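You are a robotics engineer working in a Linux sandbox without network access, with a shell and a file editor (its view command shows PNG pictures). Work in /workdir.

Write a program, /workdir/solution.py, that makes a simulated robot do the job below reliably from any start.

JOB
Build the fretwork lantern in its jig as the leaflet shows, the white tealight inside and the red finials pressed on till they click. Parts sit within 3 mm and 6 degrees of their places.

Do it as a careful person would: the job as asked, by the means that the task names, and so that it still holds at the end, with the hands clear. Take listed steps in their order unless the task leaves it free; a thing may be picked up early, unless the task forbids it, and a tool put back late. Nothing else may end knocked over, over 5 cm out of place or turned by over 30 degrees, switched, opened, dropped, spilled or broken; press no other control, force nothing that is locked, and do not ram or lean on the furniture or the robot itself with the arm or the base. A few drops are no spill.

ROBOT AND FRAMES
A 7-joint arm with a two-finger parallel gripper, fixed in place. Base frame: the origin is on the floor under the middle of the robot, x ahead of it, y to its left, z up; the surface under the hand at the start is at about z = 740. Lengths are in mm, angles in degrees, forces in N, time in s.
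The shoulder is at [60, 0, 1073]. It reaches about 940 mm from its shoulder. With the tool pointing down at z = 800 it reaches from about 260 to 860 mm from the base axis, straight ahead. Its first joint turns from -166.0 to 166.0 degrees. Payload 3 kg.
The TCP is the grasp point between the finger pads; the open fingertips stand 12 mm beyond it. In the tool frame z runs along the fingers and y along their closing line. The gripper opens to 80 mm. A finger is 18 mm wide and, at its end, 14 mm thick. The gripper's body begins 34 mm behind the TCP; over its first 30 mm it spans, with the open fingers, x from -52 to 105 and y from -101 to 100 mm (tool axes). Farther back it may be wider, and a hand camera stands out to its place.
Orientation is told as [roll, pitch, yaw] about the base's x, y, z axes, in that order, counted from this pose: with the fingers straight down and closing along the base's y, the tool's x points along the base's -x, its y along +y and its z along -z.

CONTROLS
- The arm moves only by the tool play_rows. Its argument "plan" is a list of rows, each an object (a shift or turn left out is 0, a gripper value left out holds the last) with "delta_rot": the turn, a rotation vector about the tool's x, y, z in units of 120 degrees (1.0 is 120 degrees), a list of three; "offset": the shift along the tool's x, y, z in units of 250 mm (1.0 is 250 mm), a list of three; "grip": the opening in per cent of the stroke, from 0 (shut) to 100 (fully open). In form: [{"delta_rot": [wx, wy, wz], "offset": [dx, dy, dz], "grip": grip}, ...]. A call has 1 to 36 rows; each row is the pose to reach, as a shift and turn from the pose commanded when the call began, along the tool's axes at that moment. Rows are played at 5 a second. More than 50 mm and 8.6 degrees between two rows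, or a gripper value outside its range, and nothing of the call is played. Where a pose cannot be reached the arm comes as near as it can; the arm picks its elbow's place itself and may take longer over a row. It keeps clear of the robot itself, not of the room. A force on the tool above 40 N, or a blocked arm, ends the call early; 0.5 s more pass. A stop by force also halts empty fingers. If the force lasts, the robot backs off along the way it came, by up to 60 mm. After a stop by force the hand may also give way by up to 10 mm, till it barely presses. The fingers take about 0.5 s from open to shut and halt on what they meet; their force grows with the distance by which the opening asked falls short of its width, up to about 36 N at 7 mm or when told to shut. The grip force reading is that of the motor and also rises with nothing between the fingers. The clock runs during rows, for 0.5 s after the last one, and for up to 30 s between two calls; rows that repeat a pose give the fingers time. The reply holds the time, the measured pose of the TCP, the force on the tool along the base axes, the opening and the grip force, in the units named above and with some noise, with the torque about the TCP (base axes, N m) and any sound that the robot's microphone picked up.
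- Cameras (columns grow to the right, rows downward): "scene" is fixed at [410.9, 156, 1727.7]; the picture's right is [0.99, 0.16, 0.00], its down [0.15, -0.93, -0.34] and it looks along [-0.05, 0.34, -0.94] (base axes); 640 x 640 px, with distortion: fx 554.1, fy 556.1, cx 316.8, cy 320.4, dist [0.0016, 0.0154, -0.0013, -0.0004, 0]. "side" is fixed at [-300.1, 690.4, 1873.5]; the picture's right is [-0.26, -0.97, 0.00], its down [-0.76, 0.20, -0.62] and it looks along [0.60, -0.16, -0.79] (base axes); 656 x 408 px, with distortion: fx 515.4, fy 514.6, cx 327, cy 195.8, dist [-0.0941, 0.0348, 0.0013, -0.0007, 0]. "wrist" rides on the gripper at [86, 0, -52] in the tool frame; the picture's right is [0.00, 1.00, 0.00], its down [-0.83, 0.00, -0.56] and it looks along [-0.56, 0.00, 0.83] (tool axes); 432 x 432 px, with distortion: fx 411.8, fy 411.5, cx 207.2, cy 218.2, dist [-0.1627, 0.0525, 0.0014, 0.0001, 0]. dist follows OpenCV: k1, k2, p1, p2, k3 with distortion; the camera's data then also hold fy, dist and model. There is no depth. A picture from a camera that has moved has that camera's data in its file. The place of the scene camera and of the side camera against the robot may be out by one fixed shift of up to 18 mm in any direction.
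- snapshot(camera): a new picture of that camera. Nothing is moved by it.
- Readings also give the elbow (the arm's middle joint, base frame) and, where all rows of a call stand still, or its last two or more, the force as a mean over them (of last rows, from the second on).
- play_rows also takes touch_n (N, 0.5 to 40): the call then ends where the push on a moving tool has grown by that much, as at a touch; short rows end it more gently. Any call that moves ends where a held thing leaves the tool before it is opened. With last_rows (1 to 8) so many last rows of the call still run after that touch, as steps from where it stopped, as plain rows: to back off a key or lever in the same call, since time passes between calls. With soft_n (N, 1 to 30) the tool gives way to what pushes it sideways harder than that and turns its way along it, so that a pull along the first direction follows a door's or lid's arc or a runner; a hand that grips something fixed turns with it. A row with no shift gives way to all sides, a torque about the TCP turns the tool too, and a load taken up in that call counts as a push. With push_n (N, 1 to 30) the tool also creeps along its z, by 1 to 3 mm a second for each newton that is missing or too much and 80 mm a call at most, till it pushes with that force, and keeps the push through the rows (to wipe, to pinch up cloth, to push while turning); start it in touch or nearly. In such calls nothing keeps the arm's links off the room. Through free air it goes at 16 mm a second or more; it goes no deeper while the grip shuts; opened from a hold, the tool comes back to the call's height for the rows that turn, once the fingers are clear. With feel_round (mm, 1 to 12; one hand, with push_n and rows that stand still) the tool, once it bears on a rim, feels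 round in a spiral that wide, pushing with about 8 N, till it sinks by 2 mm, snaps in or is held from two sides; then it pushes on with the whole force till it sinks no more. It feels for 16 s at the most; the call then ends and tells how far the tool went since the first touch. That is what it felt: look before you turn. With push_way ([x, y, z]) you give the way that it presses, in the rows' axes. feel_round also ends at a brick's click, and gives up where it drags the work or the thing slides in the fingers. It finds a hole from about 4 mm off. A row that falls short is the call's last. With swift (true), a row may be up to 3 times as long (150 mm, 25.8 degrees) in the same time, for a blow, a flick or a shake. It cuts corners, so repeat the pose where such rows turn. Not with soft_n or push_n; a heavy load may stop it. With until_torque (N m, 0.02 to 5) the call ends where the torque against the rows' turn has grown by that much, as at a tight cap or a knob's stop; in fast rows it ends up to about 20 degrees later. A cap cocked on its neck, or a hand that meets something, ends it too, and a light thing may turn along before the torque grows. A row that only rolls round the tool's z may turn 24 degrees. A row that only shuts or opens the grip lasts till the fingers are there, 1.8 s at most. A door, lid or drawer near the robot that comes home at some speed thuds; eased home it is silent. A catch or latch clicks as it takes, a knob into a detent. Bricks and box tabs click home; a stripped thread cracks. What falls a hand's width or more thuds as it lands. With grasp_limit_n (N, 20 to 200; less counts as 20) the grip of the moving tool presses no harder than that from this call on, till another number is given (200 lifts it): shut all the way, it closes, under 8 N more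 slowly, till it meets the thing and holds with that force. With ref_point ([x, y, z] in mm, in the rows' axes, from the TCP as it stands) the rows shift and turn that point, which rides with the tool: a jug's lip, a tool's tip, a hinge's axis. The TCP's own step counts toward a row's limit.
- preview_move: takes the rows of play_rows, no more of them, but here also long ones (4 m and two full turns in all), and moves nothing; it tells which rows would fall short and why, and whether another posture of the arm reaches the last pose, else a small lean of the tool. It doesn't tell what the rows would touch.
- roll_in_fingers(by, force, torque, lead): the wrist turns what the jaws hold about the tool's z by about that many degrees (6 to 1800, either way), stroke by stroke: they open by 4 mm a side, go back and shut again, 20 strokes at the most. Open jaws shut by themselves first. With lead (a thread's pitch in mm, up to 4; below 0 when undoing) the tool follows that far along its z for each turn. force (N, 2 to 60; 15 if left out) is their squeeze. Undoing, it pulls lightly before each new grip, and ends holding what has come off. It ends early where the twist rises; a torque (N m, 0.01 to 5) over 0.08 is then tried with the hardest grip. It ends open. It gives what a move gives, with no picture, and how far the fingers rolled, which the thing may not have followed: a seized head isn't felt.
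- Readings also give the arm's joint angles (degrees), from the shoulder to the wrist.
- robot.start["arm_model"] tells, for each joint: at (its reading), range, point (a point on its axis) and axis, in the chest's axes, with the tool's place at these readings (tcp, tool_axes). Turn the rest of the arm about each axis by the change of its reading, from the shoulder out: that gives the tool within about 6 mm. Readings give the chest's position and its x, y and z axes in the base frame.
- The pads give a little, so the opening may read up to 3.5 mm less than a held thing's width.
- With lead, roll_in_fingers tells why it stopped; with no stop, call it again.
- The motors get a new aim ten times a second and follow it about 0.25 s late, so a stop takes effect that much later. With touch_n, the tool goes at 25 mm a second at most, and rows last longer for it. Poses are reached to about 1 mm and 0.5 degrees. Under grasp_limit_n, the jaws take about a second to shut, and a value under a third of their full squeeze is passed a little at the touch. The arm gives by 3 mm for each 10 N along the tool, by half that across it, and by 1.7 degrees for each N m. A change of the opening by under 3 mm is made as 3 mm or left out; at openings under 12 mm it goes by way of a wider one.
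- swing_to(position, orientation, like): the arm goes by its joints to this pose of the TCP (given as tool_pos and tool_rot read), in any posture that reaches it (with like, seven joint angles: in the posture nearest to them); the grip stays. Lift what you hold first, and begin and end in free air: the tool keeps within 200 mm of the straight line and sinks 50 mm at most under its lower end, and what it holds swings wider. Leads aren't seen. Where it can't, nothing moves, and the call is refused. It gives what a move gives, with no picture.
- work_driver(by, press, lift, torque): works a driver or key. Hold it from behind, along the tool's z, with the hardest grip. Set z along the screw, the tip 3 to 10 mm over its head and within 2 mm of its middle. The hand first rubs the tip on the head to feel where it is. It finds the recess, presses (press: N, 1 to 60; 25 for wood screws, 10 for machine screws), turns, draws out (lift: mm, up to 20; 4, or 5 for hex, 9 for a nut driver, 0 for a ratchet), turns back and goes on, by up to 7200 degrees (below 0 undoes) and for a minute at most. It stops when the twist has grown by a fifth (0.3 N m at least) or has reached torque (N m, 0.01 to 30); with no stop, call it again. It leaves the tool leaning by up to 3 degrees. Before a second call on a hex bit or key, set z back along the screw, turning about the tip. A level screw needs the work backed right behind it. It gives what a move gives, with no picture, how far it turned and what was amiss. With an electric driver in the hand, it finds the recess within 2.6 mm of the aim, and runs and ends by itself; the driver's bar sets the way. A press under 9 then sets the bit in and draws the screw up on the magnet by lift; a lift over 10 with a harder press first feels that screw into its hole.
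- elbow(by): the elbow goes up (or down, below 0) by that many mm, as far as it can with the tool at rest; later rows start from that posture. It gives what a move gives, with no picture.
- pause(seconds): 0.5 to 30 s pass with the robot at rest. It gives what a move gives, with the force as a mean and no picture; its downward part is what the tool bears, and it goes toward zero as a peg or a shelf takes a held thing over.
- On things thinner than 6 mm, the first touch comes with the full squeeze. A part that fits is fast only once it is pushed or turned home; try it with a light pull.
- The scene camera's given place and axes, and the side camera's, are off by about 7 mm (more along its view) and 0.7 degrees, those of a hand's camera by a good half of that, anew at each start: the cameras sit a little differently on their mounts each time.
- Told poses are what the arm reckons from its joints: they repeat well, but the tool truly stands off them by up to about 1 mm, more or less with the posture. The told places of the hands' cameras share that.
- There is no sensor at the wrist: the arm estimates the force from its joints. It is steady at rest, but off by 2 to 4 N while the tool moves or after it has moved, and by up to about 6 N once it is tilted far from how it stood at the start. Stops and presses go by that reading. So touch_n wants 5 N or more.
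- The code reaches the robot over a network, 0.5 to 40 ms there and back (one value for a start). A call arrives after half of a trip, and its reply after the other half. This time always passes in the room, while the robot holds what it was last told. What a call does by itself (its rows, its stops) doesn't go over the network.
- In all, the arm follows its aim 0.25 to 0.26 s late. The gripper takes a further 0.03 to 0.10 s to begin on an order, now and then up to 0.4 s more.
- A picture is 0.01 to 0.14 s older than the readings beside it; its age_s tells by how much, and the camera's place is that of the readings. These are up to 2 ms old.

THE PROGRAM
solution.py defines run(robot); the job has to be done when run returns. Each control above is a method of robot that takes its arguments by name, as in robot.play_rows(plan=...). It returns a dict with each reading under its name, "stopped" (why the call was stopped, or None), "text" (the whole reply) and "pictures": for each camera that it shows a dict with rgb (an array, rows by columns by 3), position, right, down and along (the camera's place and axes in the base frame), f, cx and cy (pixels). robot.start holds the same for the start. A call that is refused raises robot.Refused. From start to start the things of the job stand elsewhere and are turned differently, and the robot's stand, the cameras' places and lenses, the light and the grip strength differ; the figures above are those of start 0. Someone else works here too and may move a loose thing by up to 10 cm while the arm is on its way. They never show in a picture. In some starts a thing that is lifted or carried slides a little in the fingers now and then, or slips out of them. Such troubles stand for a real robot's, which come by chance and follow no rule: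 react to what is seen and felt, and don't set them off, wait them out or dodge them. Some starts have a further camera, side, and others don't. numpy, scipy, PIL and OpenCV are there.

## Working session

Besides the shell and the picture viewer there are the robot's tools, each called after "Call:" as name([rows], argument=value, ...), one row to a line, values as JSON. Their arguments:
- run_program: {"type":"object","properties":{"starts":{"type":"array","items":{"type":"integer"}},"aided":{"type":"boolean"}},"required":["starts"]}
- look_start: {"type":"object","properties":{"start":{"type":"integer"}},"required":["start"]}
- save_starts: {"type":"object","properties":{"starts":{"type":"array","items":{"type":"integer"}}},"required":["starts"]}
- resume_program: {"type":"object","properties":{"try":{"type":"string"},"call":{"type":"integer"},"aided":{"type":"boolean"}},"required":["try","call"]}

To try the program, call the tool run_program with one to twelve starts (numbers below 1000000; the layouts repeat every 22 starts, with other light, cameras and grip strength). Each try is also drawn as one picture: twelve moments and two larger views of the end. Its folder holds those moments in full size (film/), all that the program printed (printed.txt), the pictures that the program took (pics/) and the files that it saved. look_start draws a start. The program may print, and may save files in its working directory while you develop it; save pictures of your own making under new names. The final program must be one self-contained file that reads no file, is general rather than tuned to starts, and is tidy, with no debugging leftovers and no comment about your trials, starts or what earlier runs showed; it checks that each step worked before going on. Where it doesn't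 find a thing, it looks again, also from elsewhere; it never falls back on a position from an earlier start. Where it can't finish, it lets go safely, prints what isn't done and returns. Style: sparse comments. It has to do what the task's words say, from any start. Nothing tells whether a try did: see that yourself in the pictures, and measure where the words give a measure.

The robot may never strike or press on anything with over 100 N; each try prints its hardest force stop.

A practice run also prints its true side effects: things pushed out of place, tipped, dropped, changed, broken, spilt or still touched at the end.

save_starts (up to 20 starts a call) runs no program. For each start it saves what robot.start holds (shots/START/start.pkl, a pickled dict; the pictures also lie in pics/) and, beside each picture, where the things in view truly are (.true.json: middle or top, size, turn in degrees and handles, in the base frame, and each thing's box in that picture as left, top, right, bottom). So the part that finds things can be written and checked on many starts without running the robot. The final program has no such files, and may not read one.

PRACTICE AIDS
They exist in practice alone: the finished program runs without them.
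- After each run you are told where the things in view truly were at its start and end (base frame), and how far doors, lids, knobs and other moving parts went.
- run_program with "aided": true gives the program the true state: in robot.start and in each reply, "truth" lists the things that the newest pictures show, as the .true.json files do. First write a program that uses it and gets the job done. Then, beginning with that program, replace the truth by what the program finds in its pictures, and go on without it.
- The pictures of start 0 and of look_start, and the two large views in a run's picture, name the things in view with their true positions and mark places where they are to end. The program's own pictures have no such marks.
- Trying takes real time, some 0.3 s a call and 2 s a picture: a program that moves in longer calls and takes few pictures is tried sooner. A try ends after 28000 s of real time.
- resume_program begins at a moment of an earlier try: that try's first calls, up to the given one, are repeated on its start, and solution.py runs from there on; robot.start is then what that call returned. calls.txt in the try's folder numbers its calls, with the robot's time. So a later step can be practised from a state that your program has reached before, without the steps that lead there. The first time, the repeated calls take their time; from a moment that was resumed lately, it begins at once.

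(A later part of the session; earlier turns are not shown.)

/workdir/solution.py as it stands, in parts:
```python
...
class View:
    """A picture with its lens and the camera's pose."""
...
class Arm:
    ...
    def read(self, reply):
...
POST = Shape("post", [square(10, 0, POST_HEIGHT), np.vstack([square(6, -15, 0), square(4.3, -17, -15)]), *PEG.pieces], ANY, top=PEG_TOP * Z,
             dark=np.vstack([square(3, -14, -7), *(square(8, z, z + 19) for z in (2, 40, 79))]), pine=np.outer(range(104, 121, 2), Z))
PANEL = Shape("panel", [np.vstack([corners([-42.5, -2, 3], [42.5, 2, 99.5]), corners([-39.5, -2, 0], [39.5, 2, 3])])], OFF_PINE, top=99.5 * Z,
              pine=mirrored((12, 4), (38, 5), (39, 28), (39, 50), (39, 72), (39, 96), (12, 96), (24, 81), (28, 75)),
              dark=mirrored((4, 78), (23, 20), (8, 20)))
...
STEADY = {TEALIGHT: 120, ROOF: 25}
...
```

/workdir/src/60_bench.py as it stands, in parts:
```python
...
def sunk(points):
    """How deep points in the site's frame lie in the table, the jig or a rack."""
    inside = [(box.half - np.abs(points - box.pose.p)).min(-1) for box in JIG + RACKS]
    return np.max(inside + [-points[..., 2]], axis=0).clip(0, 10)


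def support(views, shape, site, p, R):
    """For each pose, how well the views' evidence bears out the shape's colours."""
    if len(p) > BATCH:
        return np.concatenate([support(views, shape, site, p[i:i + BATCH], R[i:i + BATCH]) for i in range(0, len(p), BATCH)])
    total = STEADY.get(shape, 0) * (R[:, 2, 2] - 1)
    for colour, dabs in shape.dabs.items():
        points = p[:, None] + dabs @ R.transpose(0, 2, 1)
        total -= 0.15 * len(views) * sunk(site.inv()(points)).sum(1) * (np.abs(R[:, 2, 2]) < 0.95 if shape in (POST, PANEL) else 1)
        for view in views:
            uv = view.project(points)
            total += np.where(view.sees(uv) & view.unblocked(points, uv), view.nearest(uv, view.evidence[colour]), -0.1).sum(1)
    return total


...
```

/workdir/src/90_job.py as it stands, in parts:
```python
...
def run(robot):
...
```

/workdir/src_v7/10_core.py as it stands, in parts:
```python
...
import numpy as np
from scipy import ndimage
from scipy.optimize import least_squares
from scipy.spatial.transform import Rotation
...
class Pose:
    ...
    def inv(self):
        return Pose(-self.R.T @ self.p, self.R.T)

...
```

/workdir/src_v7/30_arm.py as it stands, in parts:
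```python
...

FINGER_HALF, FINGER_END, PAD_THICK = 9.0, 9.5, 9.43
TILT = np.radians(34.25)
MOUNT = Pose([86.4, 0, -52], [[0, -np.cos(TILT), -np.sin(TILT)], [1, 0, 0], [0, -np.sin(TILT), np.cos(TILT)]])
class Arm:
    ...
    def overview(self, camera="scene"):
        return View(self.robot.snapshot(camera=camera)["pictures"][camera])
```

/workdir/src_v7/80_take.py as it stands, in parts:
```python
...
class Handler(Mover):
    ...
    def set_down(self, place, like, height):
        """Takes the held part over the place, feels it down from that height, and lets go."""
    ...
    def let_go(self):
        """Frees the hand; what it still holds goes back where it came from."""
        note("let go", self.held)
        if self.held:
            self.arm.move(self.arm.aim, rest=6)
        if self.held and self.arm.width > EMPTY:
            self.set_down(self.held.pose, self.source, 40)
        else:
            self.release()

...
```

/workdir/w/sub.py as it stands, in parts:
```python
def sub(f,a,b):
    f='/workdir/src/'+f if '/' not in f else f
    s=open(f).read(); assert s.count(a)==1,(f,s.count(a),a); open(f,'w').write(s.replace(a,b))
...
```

```bash
cd /workdir && ls runs/037_start106 runs/037_start106/film; head -5 runs/037_start106/calls.txt; for d in runs/037_start*; do echo "== $d: printed=$(wc -c < $d/printed.txt) scene=$(ls $d/pics/*scene.png | wc -l)"; grep -i "left the tool\|thud\|refused\|blocked" $d/calls.txt | cut -c1-200; done; cat w/durs.py w/pm.py
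```

```text
runs/037_start106:
calls.txt
film
film.png
pics
printed.txt
solution.py

runs/037_start106/film:
00_0s.png
01_36s.png
02_75s.png
03_106s.png
04_142s.png
05_256s.png
06_349s.png
07_529s.png
08_625s.png
09_700s.png
10_837s.png
11_946s.png
1 0.8 s play_rows
2 3.0 s swing_to
3 4.6 s play_rows
4 4.7 s snapshot
5 10.0 s play_rows
== runs/037_start103: printed=0 scene=8
== runs/037_start104: printed=0 scene=8
== runs/037_start105: printed=0 scene=7
== runs/037_start106: printed=0 scene=11
== runs/037_start108: printed=0 scene=7
== runs/037_start109: printed=0 scene=7
== runs/037_start110: printed=0 scene=8
== runs/037_start111: printed=0 scene=9
== runs/037_start120: printed=0 scene=9
== runs/037_start124: printed=0 scene=7
== runs/037_start129: printed=0 scene=8
== runs/037_start146: printed=0 scene=7
import sys,re
t0=0; out=[]
for l in open(f'/workdir/runs/{sys.argv[1]}/calls.txt'):
    m=re.match(r'(\d+) ([\d.]+) s (\w+)',l)
    if not m: continue
    n,t,k=int(m[1]),float(m[2]),m[3]
    if int(sys.argv[2])<=n<=int(sys.argv[3]): out.append((f'\n{n}:LOOK' if k=='snapshot' else ('w' if k=='swing_to' else '')+f'{t-t0:.1f}'))
    t0=t
print(' '.join(out))
import cv2,sys,numpy as np,glob
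run=sys.argv[1]; size=int(sys.argv[3]) if len(sys.argv)>3 else 300; ims=[]
for n in sys.argv[2].split(','):
    f=glob.glob(f'/workdir/runs/{run}/pics/{int(n):03d}_*.png')[0]; im=cv2.resize(cv2.imread(f),(size,size),interpolation=cv2.INTER_AREA)
    cv2.putText(im,n,(5,20),0,0.7,(0,255,255),2); ims.append(im)
k=min(len(ims),4); ims+=[np.zeros_like(ims[0])]*(-len(ims)%k)
cv2.imwrite('/workdir/w/m.png',np.vstack([np.hstack(ims[i:i+k]) for i in range(0,len(ims),k)]))
```

View /workdir/runs/037_start106/film.png

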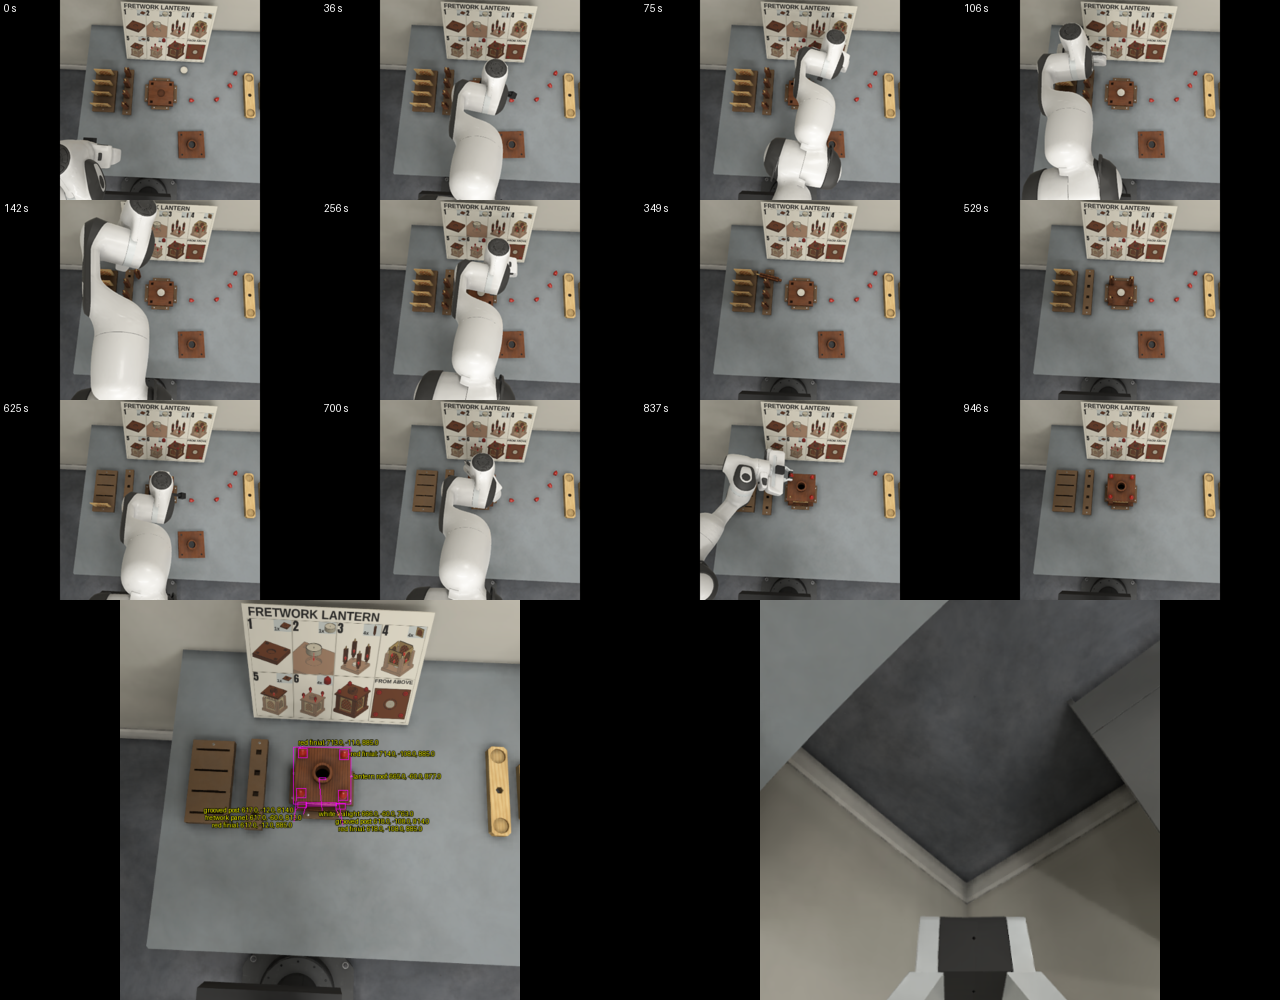

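```bash
cd /workdir && for d in runs/037_start*; do echo "== $d: $(for f in $d/pics/*scene.png; do n=$(basename $f | cut -d_ -f1); n=$((10#$n)); echo -n "$n@$(grep "^$n " $d/calls.txt | cut -d' ' -f2) "; done)"; done; python3 w/durs.py 037_start106 85 260; ls runs/037_start106/pics/*.png | xargs -n1 basename | tr '\n' ' '
```

```text
== runs/037_start103: 0@ 6@13.4 70@91.1 99@133.1 189@278.9 285@449.8 311@487.5 355@556.1 
== runs/037_start104: 0@ 6@13.8 70@90.5 99@127.7 222@312.7 323@476.0 349@521.9 391@582.6 
== runs/037_start105: 0@ 4@3.4 68@86.2 104@131.1 249@366.1 344@522.1 369@564.1 
== runs/037_start106: 0@ 4@4.7 68@86.2 96@126.3 116@171.7 145@243.6 193@367.8 220@406.9 353@594.9 445@738.2 479@792.1 
== runs/037_start108: 0@ 4@4.1 68@85.8 103@138.4 196@285.1 300@455.6 328@500.1 
== runs/037_start109: 0@ 4@3.2 67@82.8 96@122.5 195@265.6 291@416.4 318@453.2 
== runs/037_start110: 0@ 6@12.7 68@87.8 98@131.0 224@336.2 324@509.9 347@547.0 392@622.0 
== runs/037_start111: 0@ 4@3.2 68@84.6 100@126.5 198@265.9 299@418.6 329@461.7 341@483.8 344@488.7 
== runs/037_start120: 0@ 4@4.2 67@84.6 97@128.7 194@273.0 295@443.2 313@488.9 341@531.6 368@573.6 
== runs/037_start124: 0@ 4@4.0 68@85.9 97@129.3 233@341.3 330@508.2 356@547.9 
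== runs/037_start129: 0@ 4@4.3 64@82.6 97@128.8 234@369.2 333@526.5 357@562.8 451@708.6 
== runs/037_start146: 0@ 6@13.5 69@89.6 97@137.5 244@361.0 340@518.7 365@563.8 
1.0 3.0 0.8 1.1 1.1 w2.1 1.9 1.3 0.7 w3.9 0.9 
96:LOOK w3.8 1.7 
99:LOOK w3.3 0.9 
102:LOOK w5.3 0.9 
105:LOOK w12.7 0.9 
108:LOOK w3.4 0.9 
111:LOOK w3.2 0.9 
114:LOOK w6.6 0.9 
117:LOOK w29.3 0.9 
120:LOOK w8.8 1.7 1.1 
124:LOOK 1.6 3.3 0.7 0.7 1.1 1.2 0.9 w1.4 0.9 0.7 1.9 1.5 0.9 1.1 1.2 1.2 w1.9 0.9 
143:LOOK w6.1 0.9 0.9 
147:LOOK 1.1 3.1 1.1 1.1 w4.5 1.0 1.9 w4.5 0.9 1.4 1.1 1.3 0.7 w5.0 0.9 
163:LOOK w4.1 0.9 
166:LOOK w3.4 0.9 
169:LOOK w5.5 0.9 
172:LOOK w11.7 0.9 
175:LOOK w3.3 0.9 
178:LOOK w3.2 0.9 
181:LOOK w6.2 0.9 
184:LOOK w30.3 0.8 
187:LOOK w11.6 1.1 1.1 
191:LOOK 1.9 3.1 1.1 1.1 1.8 w2.0 1.5 1.6 1.7 1.2 1.3 1.0 w1.7 w1.8 0.9 0.9 
208:LOOK 1.4 3.2 0.7 1.1 1.1 2.8 w1.8 w1.7 1.5 0.8 1.9 1.5 0.9 1.1 0.9 1.3 1.4 w1.8 w1.8 1.1 
229:LOOK w3.7 0.9 0.9 
233:LOOK 1.2 3.2 0.7 1.1 1.1 w2.4 0.9 0.7 1.9 0.7 1.6 0.9 1.1 0.9 1.3 
249:LOOK w6.9 0.9 0.9 
253:LOOK 1.0 3.1 1.1 1.1 w1.5 0.9 0.7
000_scene.png 000_side.png 000_wrist.png 004_scene.png 009_wrist.png 014_wrist.png 019_wrist.png 023_wrist.png 028_wrist.png 033_wrist.png 038_wrist.png 043_wrist.png 049_wrist.png 054_wrist.png 057_wrist.png 061_wrist.png 064_wrist.png 068_scene.png 073_wrist.png 083_wrist.png 091_wrist.png 096_scene.png 101_wrist.png 116_scene.png 119_wrist.png 123_wrist.png 127_wrist.png 131_wrist.png 134_wrist.png 138_wrist.png 141_wrist.png 145_scene.png 150_wrist.png 170_wrist.png 175_wrist.png 193_scene.png 196_wrist.png 199_wrist.png 203_wrist.png 206_wrist.png 210_wrist.png 213_wrist.png 216_wrist.png 220_scene.png 224_wrist.png 243_wrist.png 265_wrist.png 269_wrist.png 286_wrist.png 290_wrist.png 309_wrist.png 313_wrist.png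 329_wrist.png 334_wrist.png 350_wrist.png 353_scene.png 357_wrist.png 373_wrist.png 378_wrist.png 395_wrist.png 400_wrist.png 420_wrist.png 425_wrist.png 442_wrist.png 445_scene.png 450_wrist.png 476_wrist.png 479_scene.png 484_wrist.png 493_wrist.png 509_wrist.png 513_wrist.png 521_wrist.png 536_wrist.png 540_wrist.png 551_wrist.png 567_wrist.png 571_wrist.png 589_wrist.png 601_wrist.png 618_wrist.png 
```

```bash
cd /workdir && python3 w/pm.py 037_start106 101,116,119,141,150,170,175,193,196,216,224,243 320; grep -n "" runs/037_start106/calls.txt | sed -n '80,97p;143,163p' | cut -d: -f2 | tr '\n' ';'
```

```text
80 99.3 s snapshot;81 106.5 s swing_to;82 107.4 s play_rows;83 108.5 s play_rows;84 108.5 s snapshot;85 109.5 s play_rows;86 112.5 s play_rows;87 113.3 s play_rows;88 114.4 s play_rows;89 115.5 s play_rows;90 117.6 s swing_to;91 119.5 s play_rows;92 120.8 s play_rows;93 121.5 s play_rows;94 125.4 s swing_to;95 126.3 s play_rows;96 126.3 s snapshot;97 130.1 s swing_to;143 236.6 s snapshot;144 242.7 s swing_to;145 243.6 s play_rows;146 244.5 s play_rows;147 244.5 s snapshot;148 245.6 s play_rows;149 248.7 s play_rows;150 249.8 s play_rows;151 250.9 s play_rows;152 255.4 s swing_to;153 256.4 s play_rows;154 258.3 s play_rows;155 262.8 s swing_to;156 263.7 s play_rows;157 265.1 s play_rows;158 266.2 s play_rows;159 267.5 s play_rows;160 268.2 s play_rows;161 273.2 s swing_to;162 274.1 s play_rows;163 274.1 s snapshot;
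```

View /workdir/w/m.png

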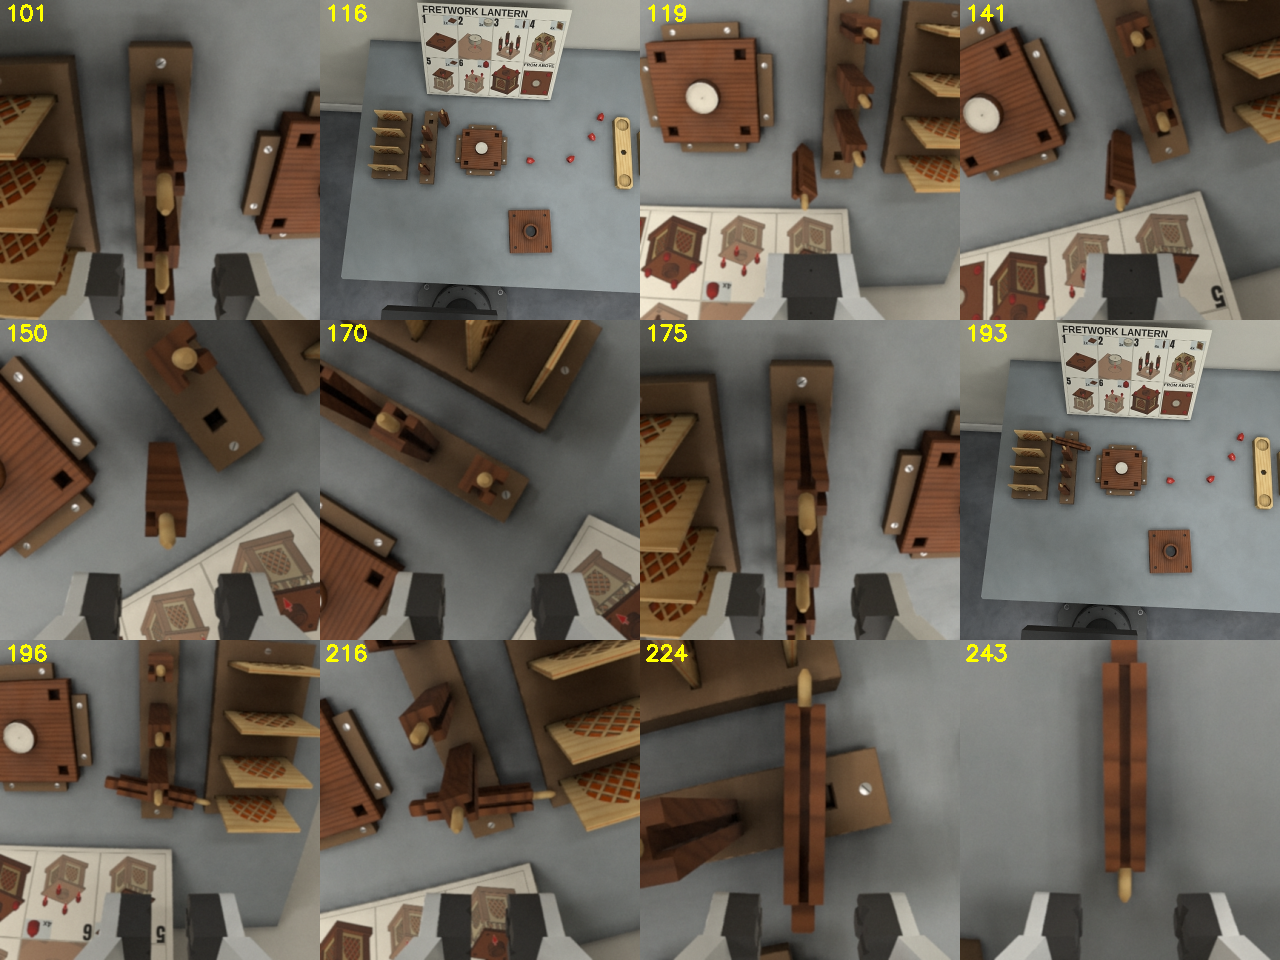

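```bash
cd /workdir && cat > w/t15.py <<'E'
import cv2,glob,numpy as np,sys
def row(run,n):
    fs=sorted(glob.glob(f'/workdir/runs/{run}/pics/*.png')); k=[i for i,f in enumerate(fs) if f.endswith(f'{n:03d}_scene.png')][0]
    prev=[f for f in fs[:k] if 'scene' in f][-1]; ims=[]
    for f in (prev,fs[k-2],fs[k-1],fs[k],fs[k+1]):
        im=cv2.imread(f)
        if 'scene' in f: im=im[60:520,80:540]
        im=cv2.resize(im,(260,260),interpolation=cv2.INTER_AREA); cv2.putText(im,run[9:]+':'+f.split('/')[-1][:3],(5,20),0,0.6,(0,255,255),2); ims.append(im)
    return np.hstack(ims)
cv2.imwrite('/workdir/w/m.png',np.vstack([row(f'{sys.argv[1]}_start{s}',n) for s,n in eval(sys.argv[2])]))
E
python3 w/t15.py 037 "[(103,355),(104,391),(110,392),(111,341),(120,313),(120,368),(129,451)]"
```

```text
(no output)
```

View /workdir/w/m.png

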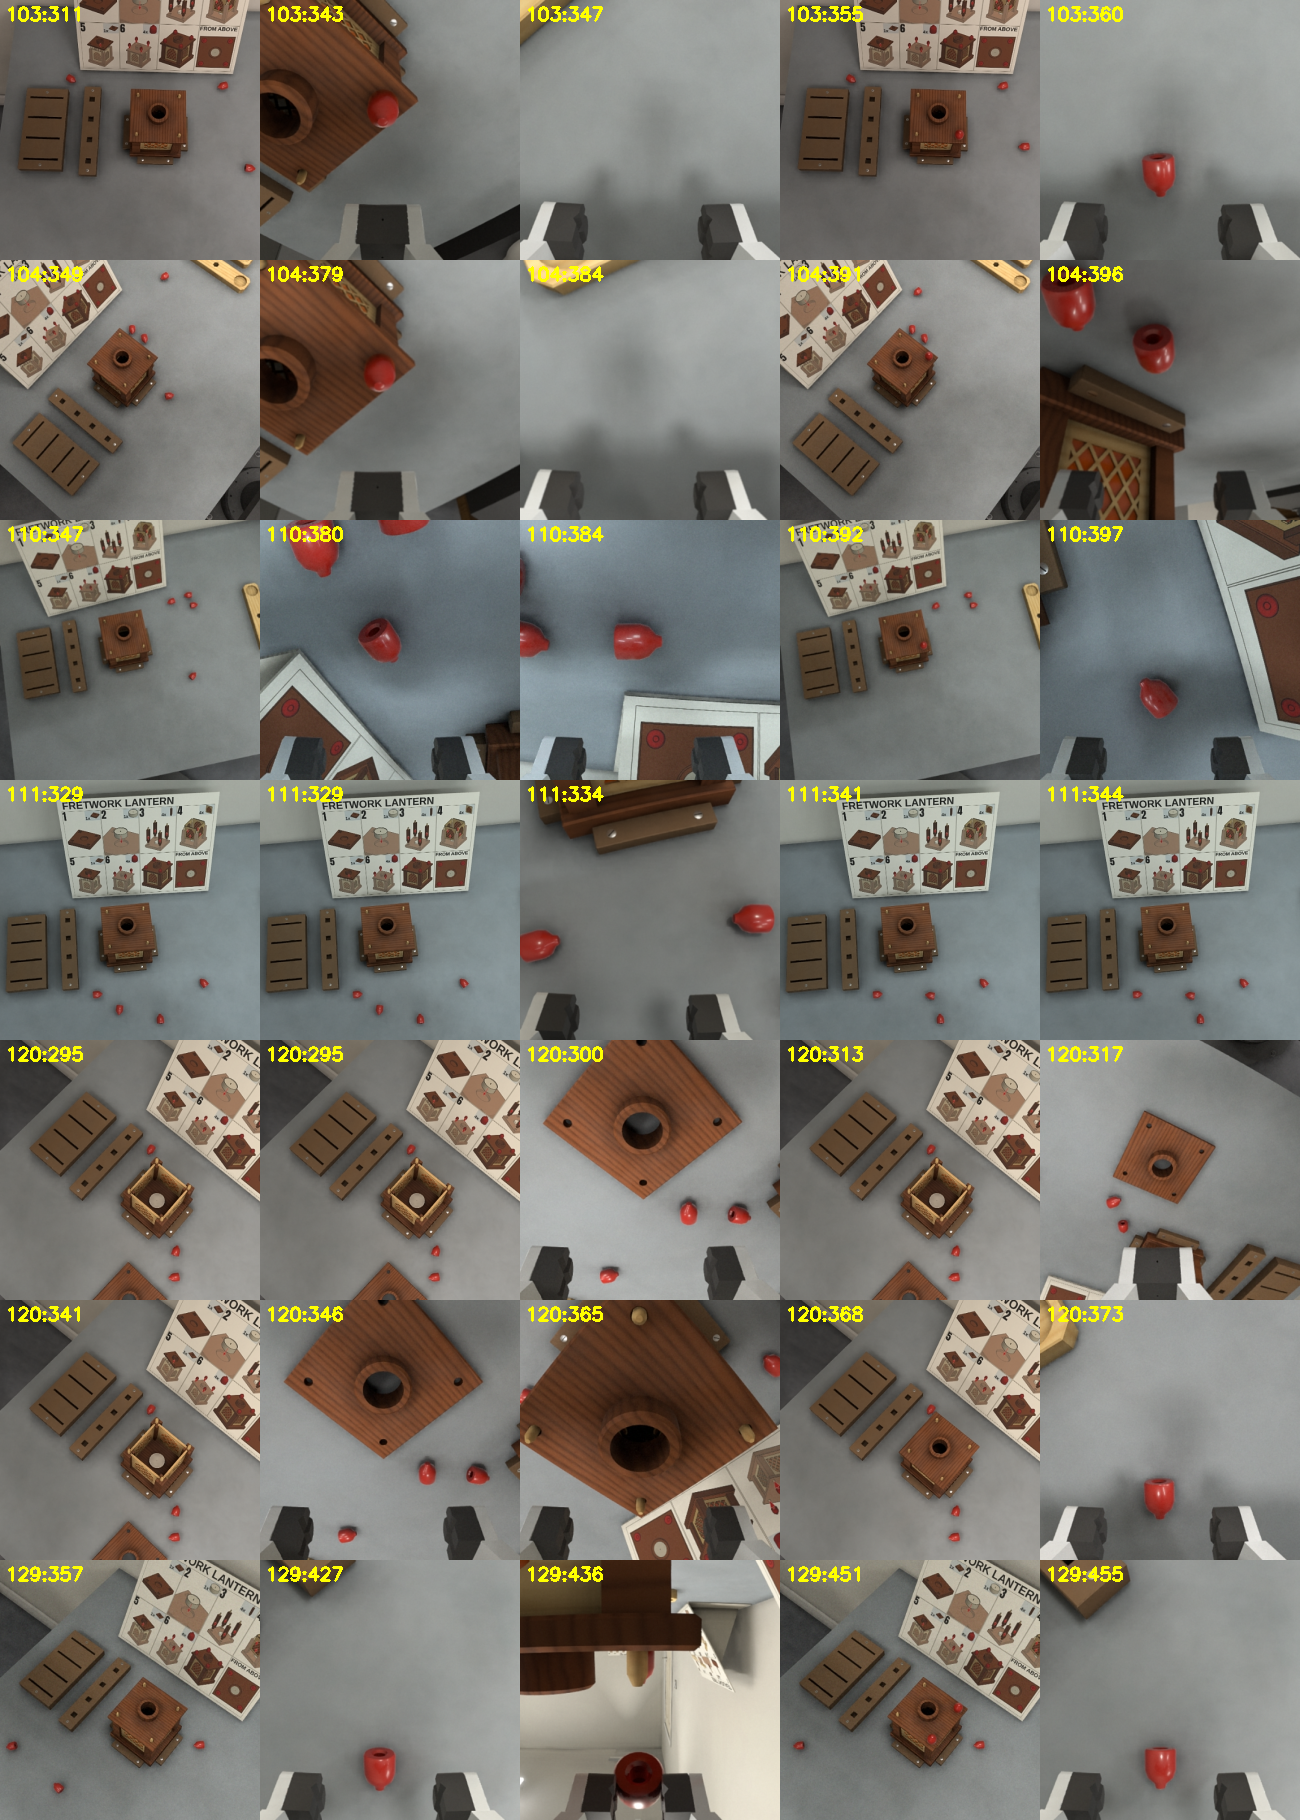

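```bash
cd /workdir && cmp solution.py final_v4.py && python3 - <<'E'
import ast,re,collections
s=open('solution.py').read(); t=ast.parse(s)
words=collections.Counter(re.findall(r'[A-Za-z_]\w*',s))
defs=set()
for n in ast.walk(t):
    if isinstance(n,(ast.FunctionDef,ast.ClassDef)): defs.add(n.name)
    if isinstance(n,ast.Name) and isinstance(n.ctx,ast.Store): defs.add(n.id)
    if isinstance(n,ast.Attribute) and isinstance(n.ctx,ast.Store): defs.add(n.attr)
    if isinstance(n,ast.alias): defs.add((n.asname or n.name).split('.')[-1])
print('used once:',[d for d in defs if words[d]<2])
for f in ast.walk(t):
    if isinstance(f,ast.FunctionDef):
        st={n.id for n in ast.walk(f) if isinstance(n,ast.Name) and isinstance(n.ctx,ast.Store)}|{a.arg for a in f.args.args}
        ld={n.id for n in ast.walk(f) if isinstance(n,ast.Name) and isinstance(n.ctx,ast.Load)}
        u=st-ld-{'_','self'}
        if u: print(f.name,u)
print('longest line',max(map(len,s.splitlines())))
E
grep -n "#" solution.py; grep -n "print(\|truth\|aided\|sleep" solution.py; grep -n "camera=\|\"side\"" solution.py; grep -n "^    def \|^def " solution.py | wc -l
```

```text
used once: ['__getitem__', '__call__', '__radd__', '__matmul__', 'PAD_THICK', 'FINGER_HALF', '__len__', 'ndimage', 'run']
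__radd__ {'zero'}
longest line 151
145:# ---------------------------------------------------------------- pictures
395:# ---------------------------------------------------------------- the arm
488:# ---------------------------------------------------------------- the kit
489:# The site's frame lies on the table under the jig's middle, with y toward the racks.
612:# ---------------------------------------------------------------- keeping clear
674:# ---------------------------------------------------------------- the things on the table
871:# ---------------------------------------------------------------- finding the way
913:            # Where the hand can rise no further, the shoulder lifts the whole arm.
1014:# ---------------------------------------------------------------- grasps
1121:# ---------------------------------------------------------------- taking and placing
1258:                # A touch above where the place begins tells how far the part has slid.
1340:# ---------------------------------------------------------------- putting things right
1537:# ---------------------------------------------------------------- the job
1543:# The parts in the leaflet's order, each with the poses on the base in which it may end, and how deep it enters.
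1680:        print(f"Stopped: {trouble}. Not built in: {', '.join(shape.name for shape, *_ in PLAN[builder.progress:])}.")
472:        picture = self.robot.snapshot(camera="wrist")["pictures"]["wrist"]
484:    def overview(self, camera="scene"):
485:        return View(self.robot.snapshot(camera=camera)["pictures"][camera])
182
```

```bash
cd /workdir && cat > w/ed.py <<'E'
from sub import *
sub('10_core.py',"from scipy import ndimage\n","")
sub('30_arm.py',"FINGER_HALF, FINGER_END, PAD_THICK = 9.0, 9.5, 9.43\n","FINGER_END = 9.5\n")
sub('30_arm.py','''    def overview(self, camera="scene"):
        return View(self.robot.snapshot(camera=camera)["pictures"][camera])''','''    def overview(self):
        return View(self.robot.snapshot(camera="scene")["pictures"]["scene"])''')
sub('80_take.py',"self.set_down(self.held.pose, self.source, 40)","self.set_down(self.held.pose, self.source, 65)")
sub('60_bench.py',"""    total = STEADY.get(shape, 0) * (R[:, 2, 2] - 1)
""","""    total = STEADY.get(shape, 0) * (R[:, 2, 2] - 1)
    slotted = (np.abs(R[:, 2, 2]) > 0.95) & (shape in (POST, PANEL))
""")
sub('60_bench.py',"sunk(site.inv()(points)).sum(1) * (np.abs(R[:, 2, 2]) < 0.95 if shape in (POST, PANEL) else 1)","sunk(site.inv()(points)).sum(1) * ~slotted")
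E
cd w && python3 ed.py && cd .. && python3 w/t7.py && ./mk final && cp solution.py final_v5.py
```

```text
4 0.68 [-28. 290.  53.] [0. 0. 1.] | true [-28. 290.  54.] support true/found [44. 44.] guess 0.68
8 0.7 [-28. 289.  55.] [-0. -0.  1.] | true [-28. 290.  54.] support true/found [65. 68.] guess 0.7
1683 solution.py
```

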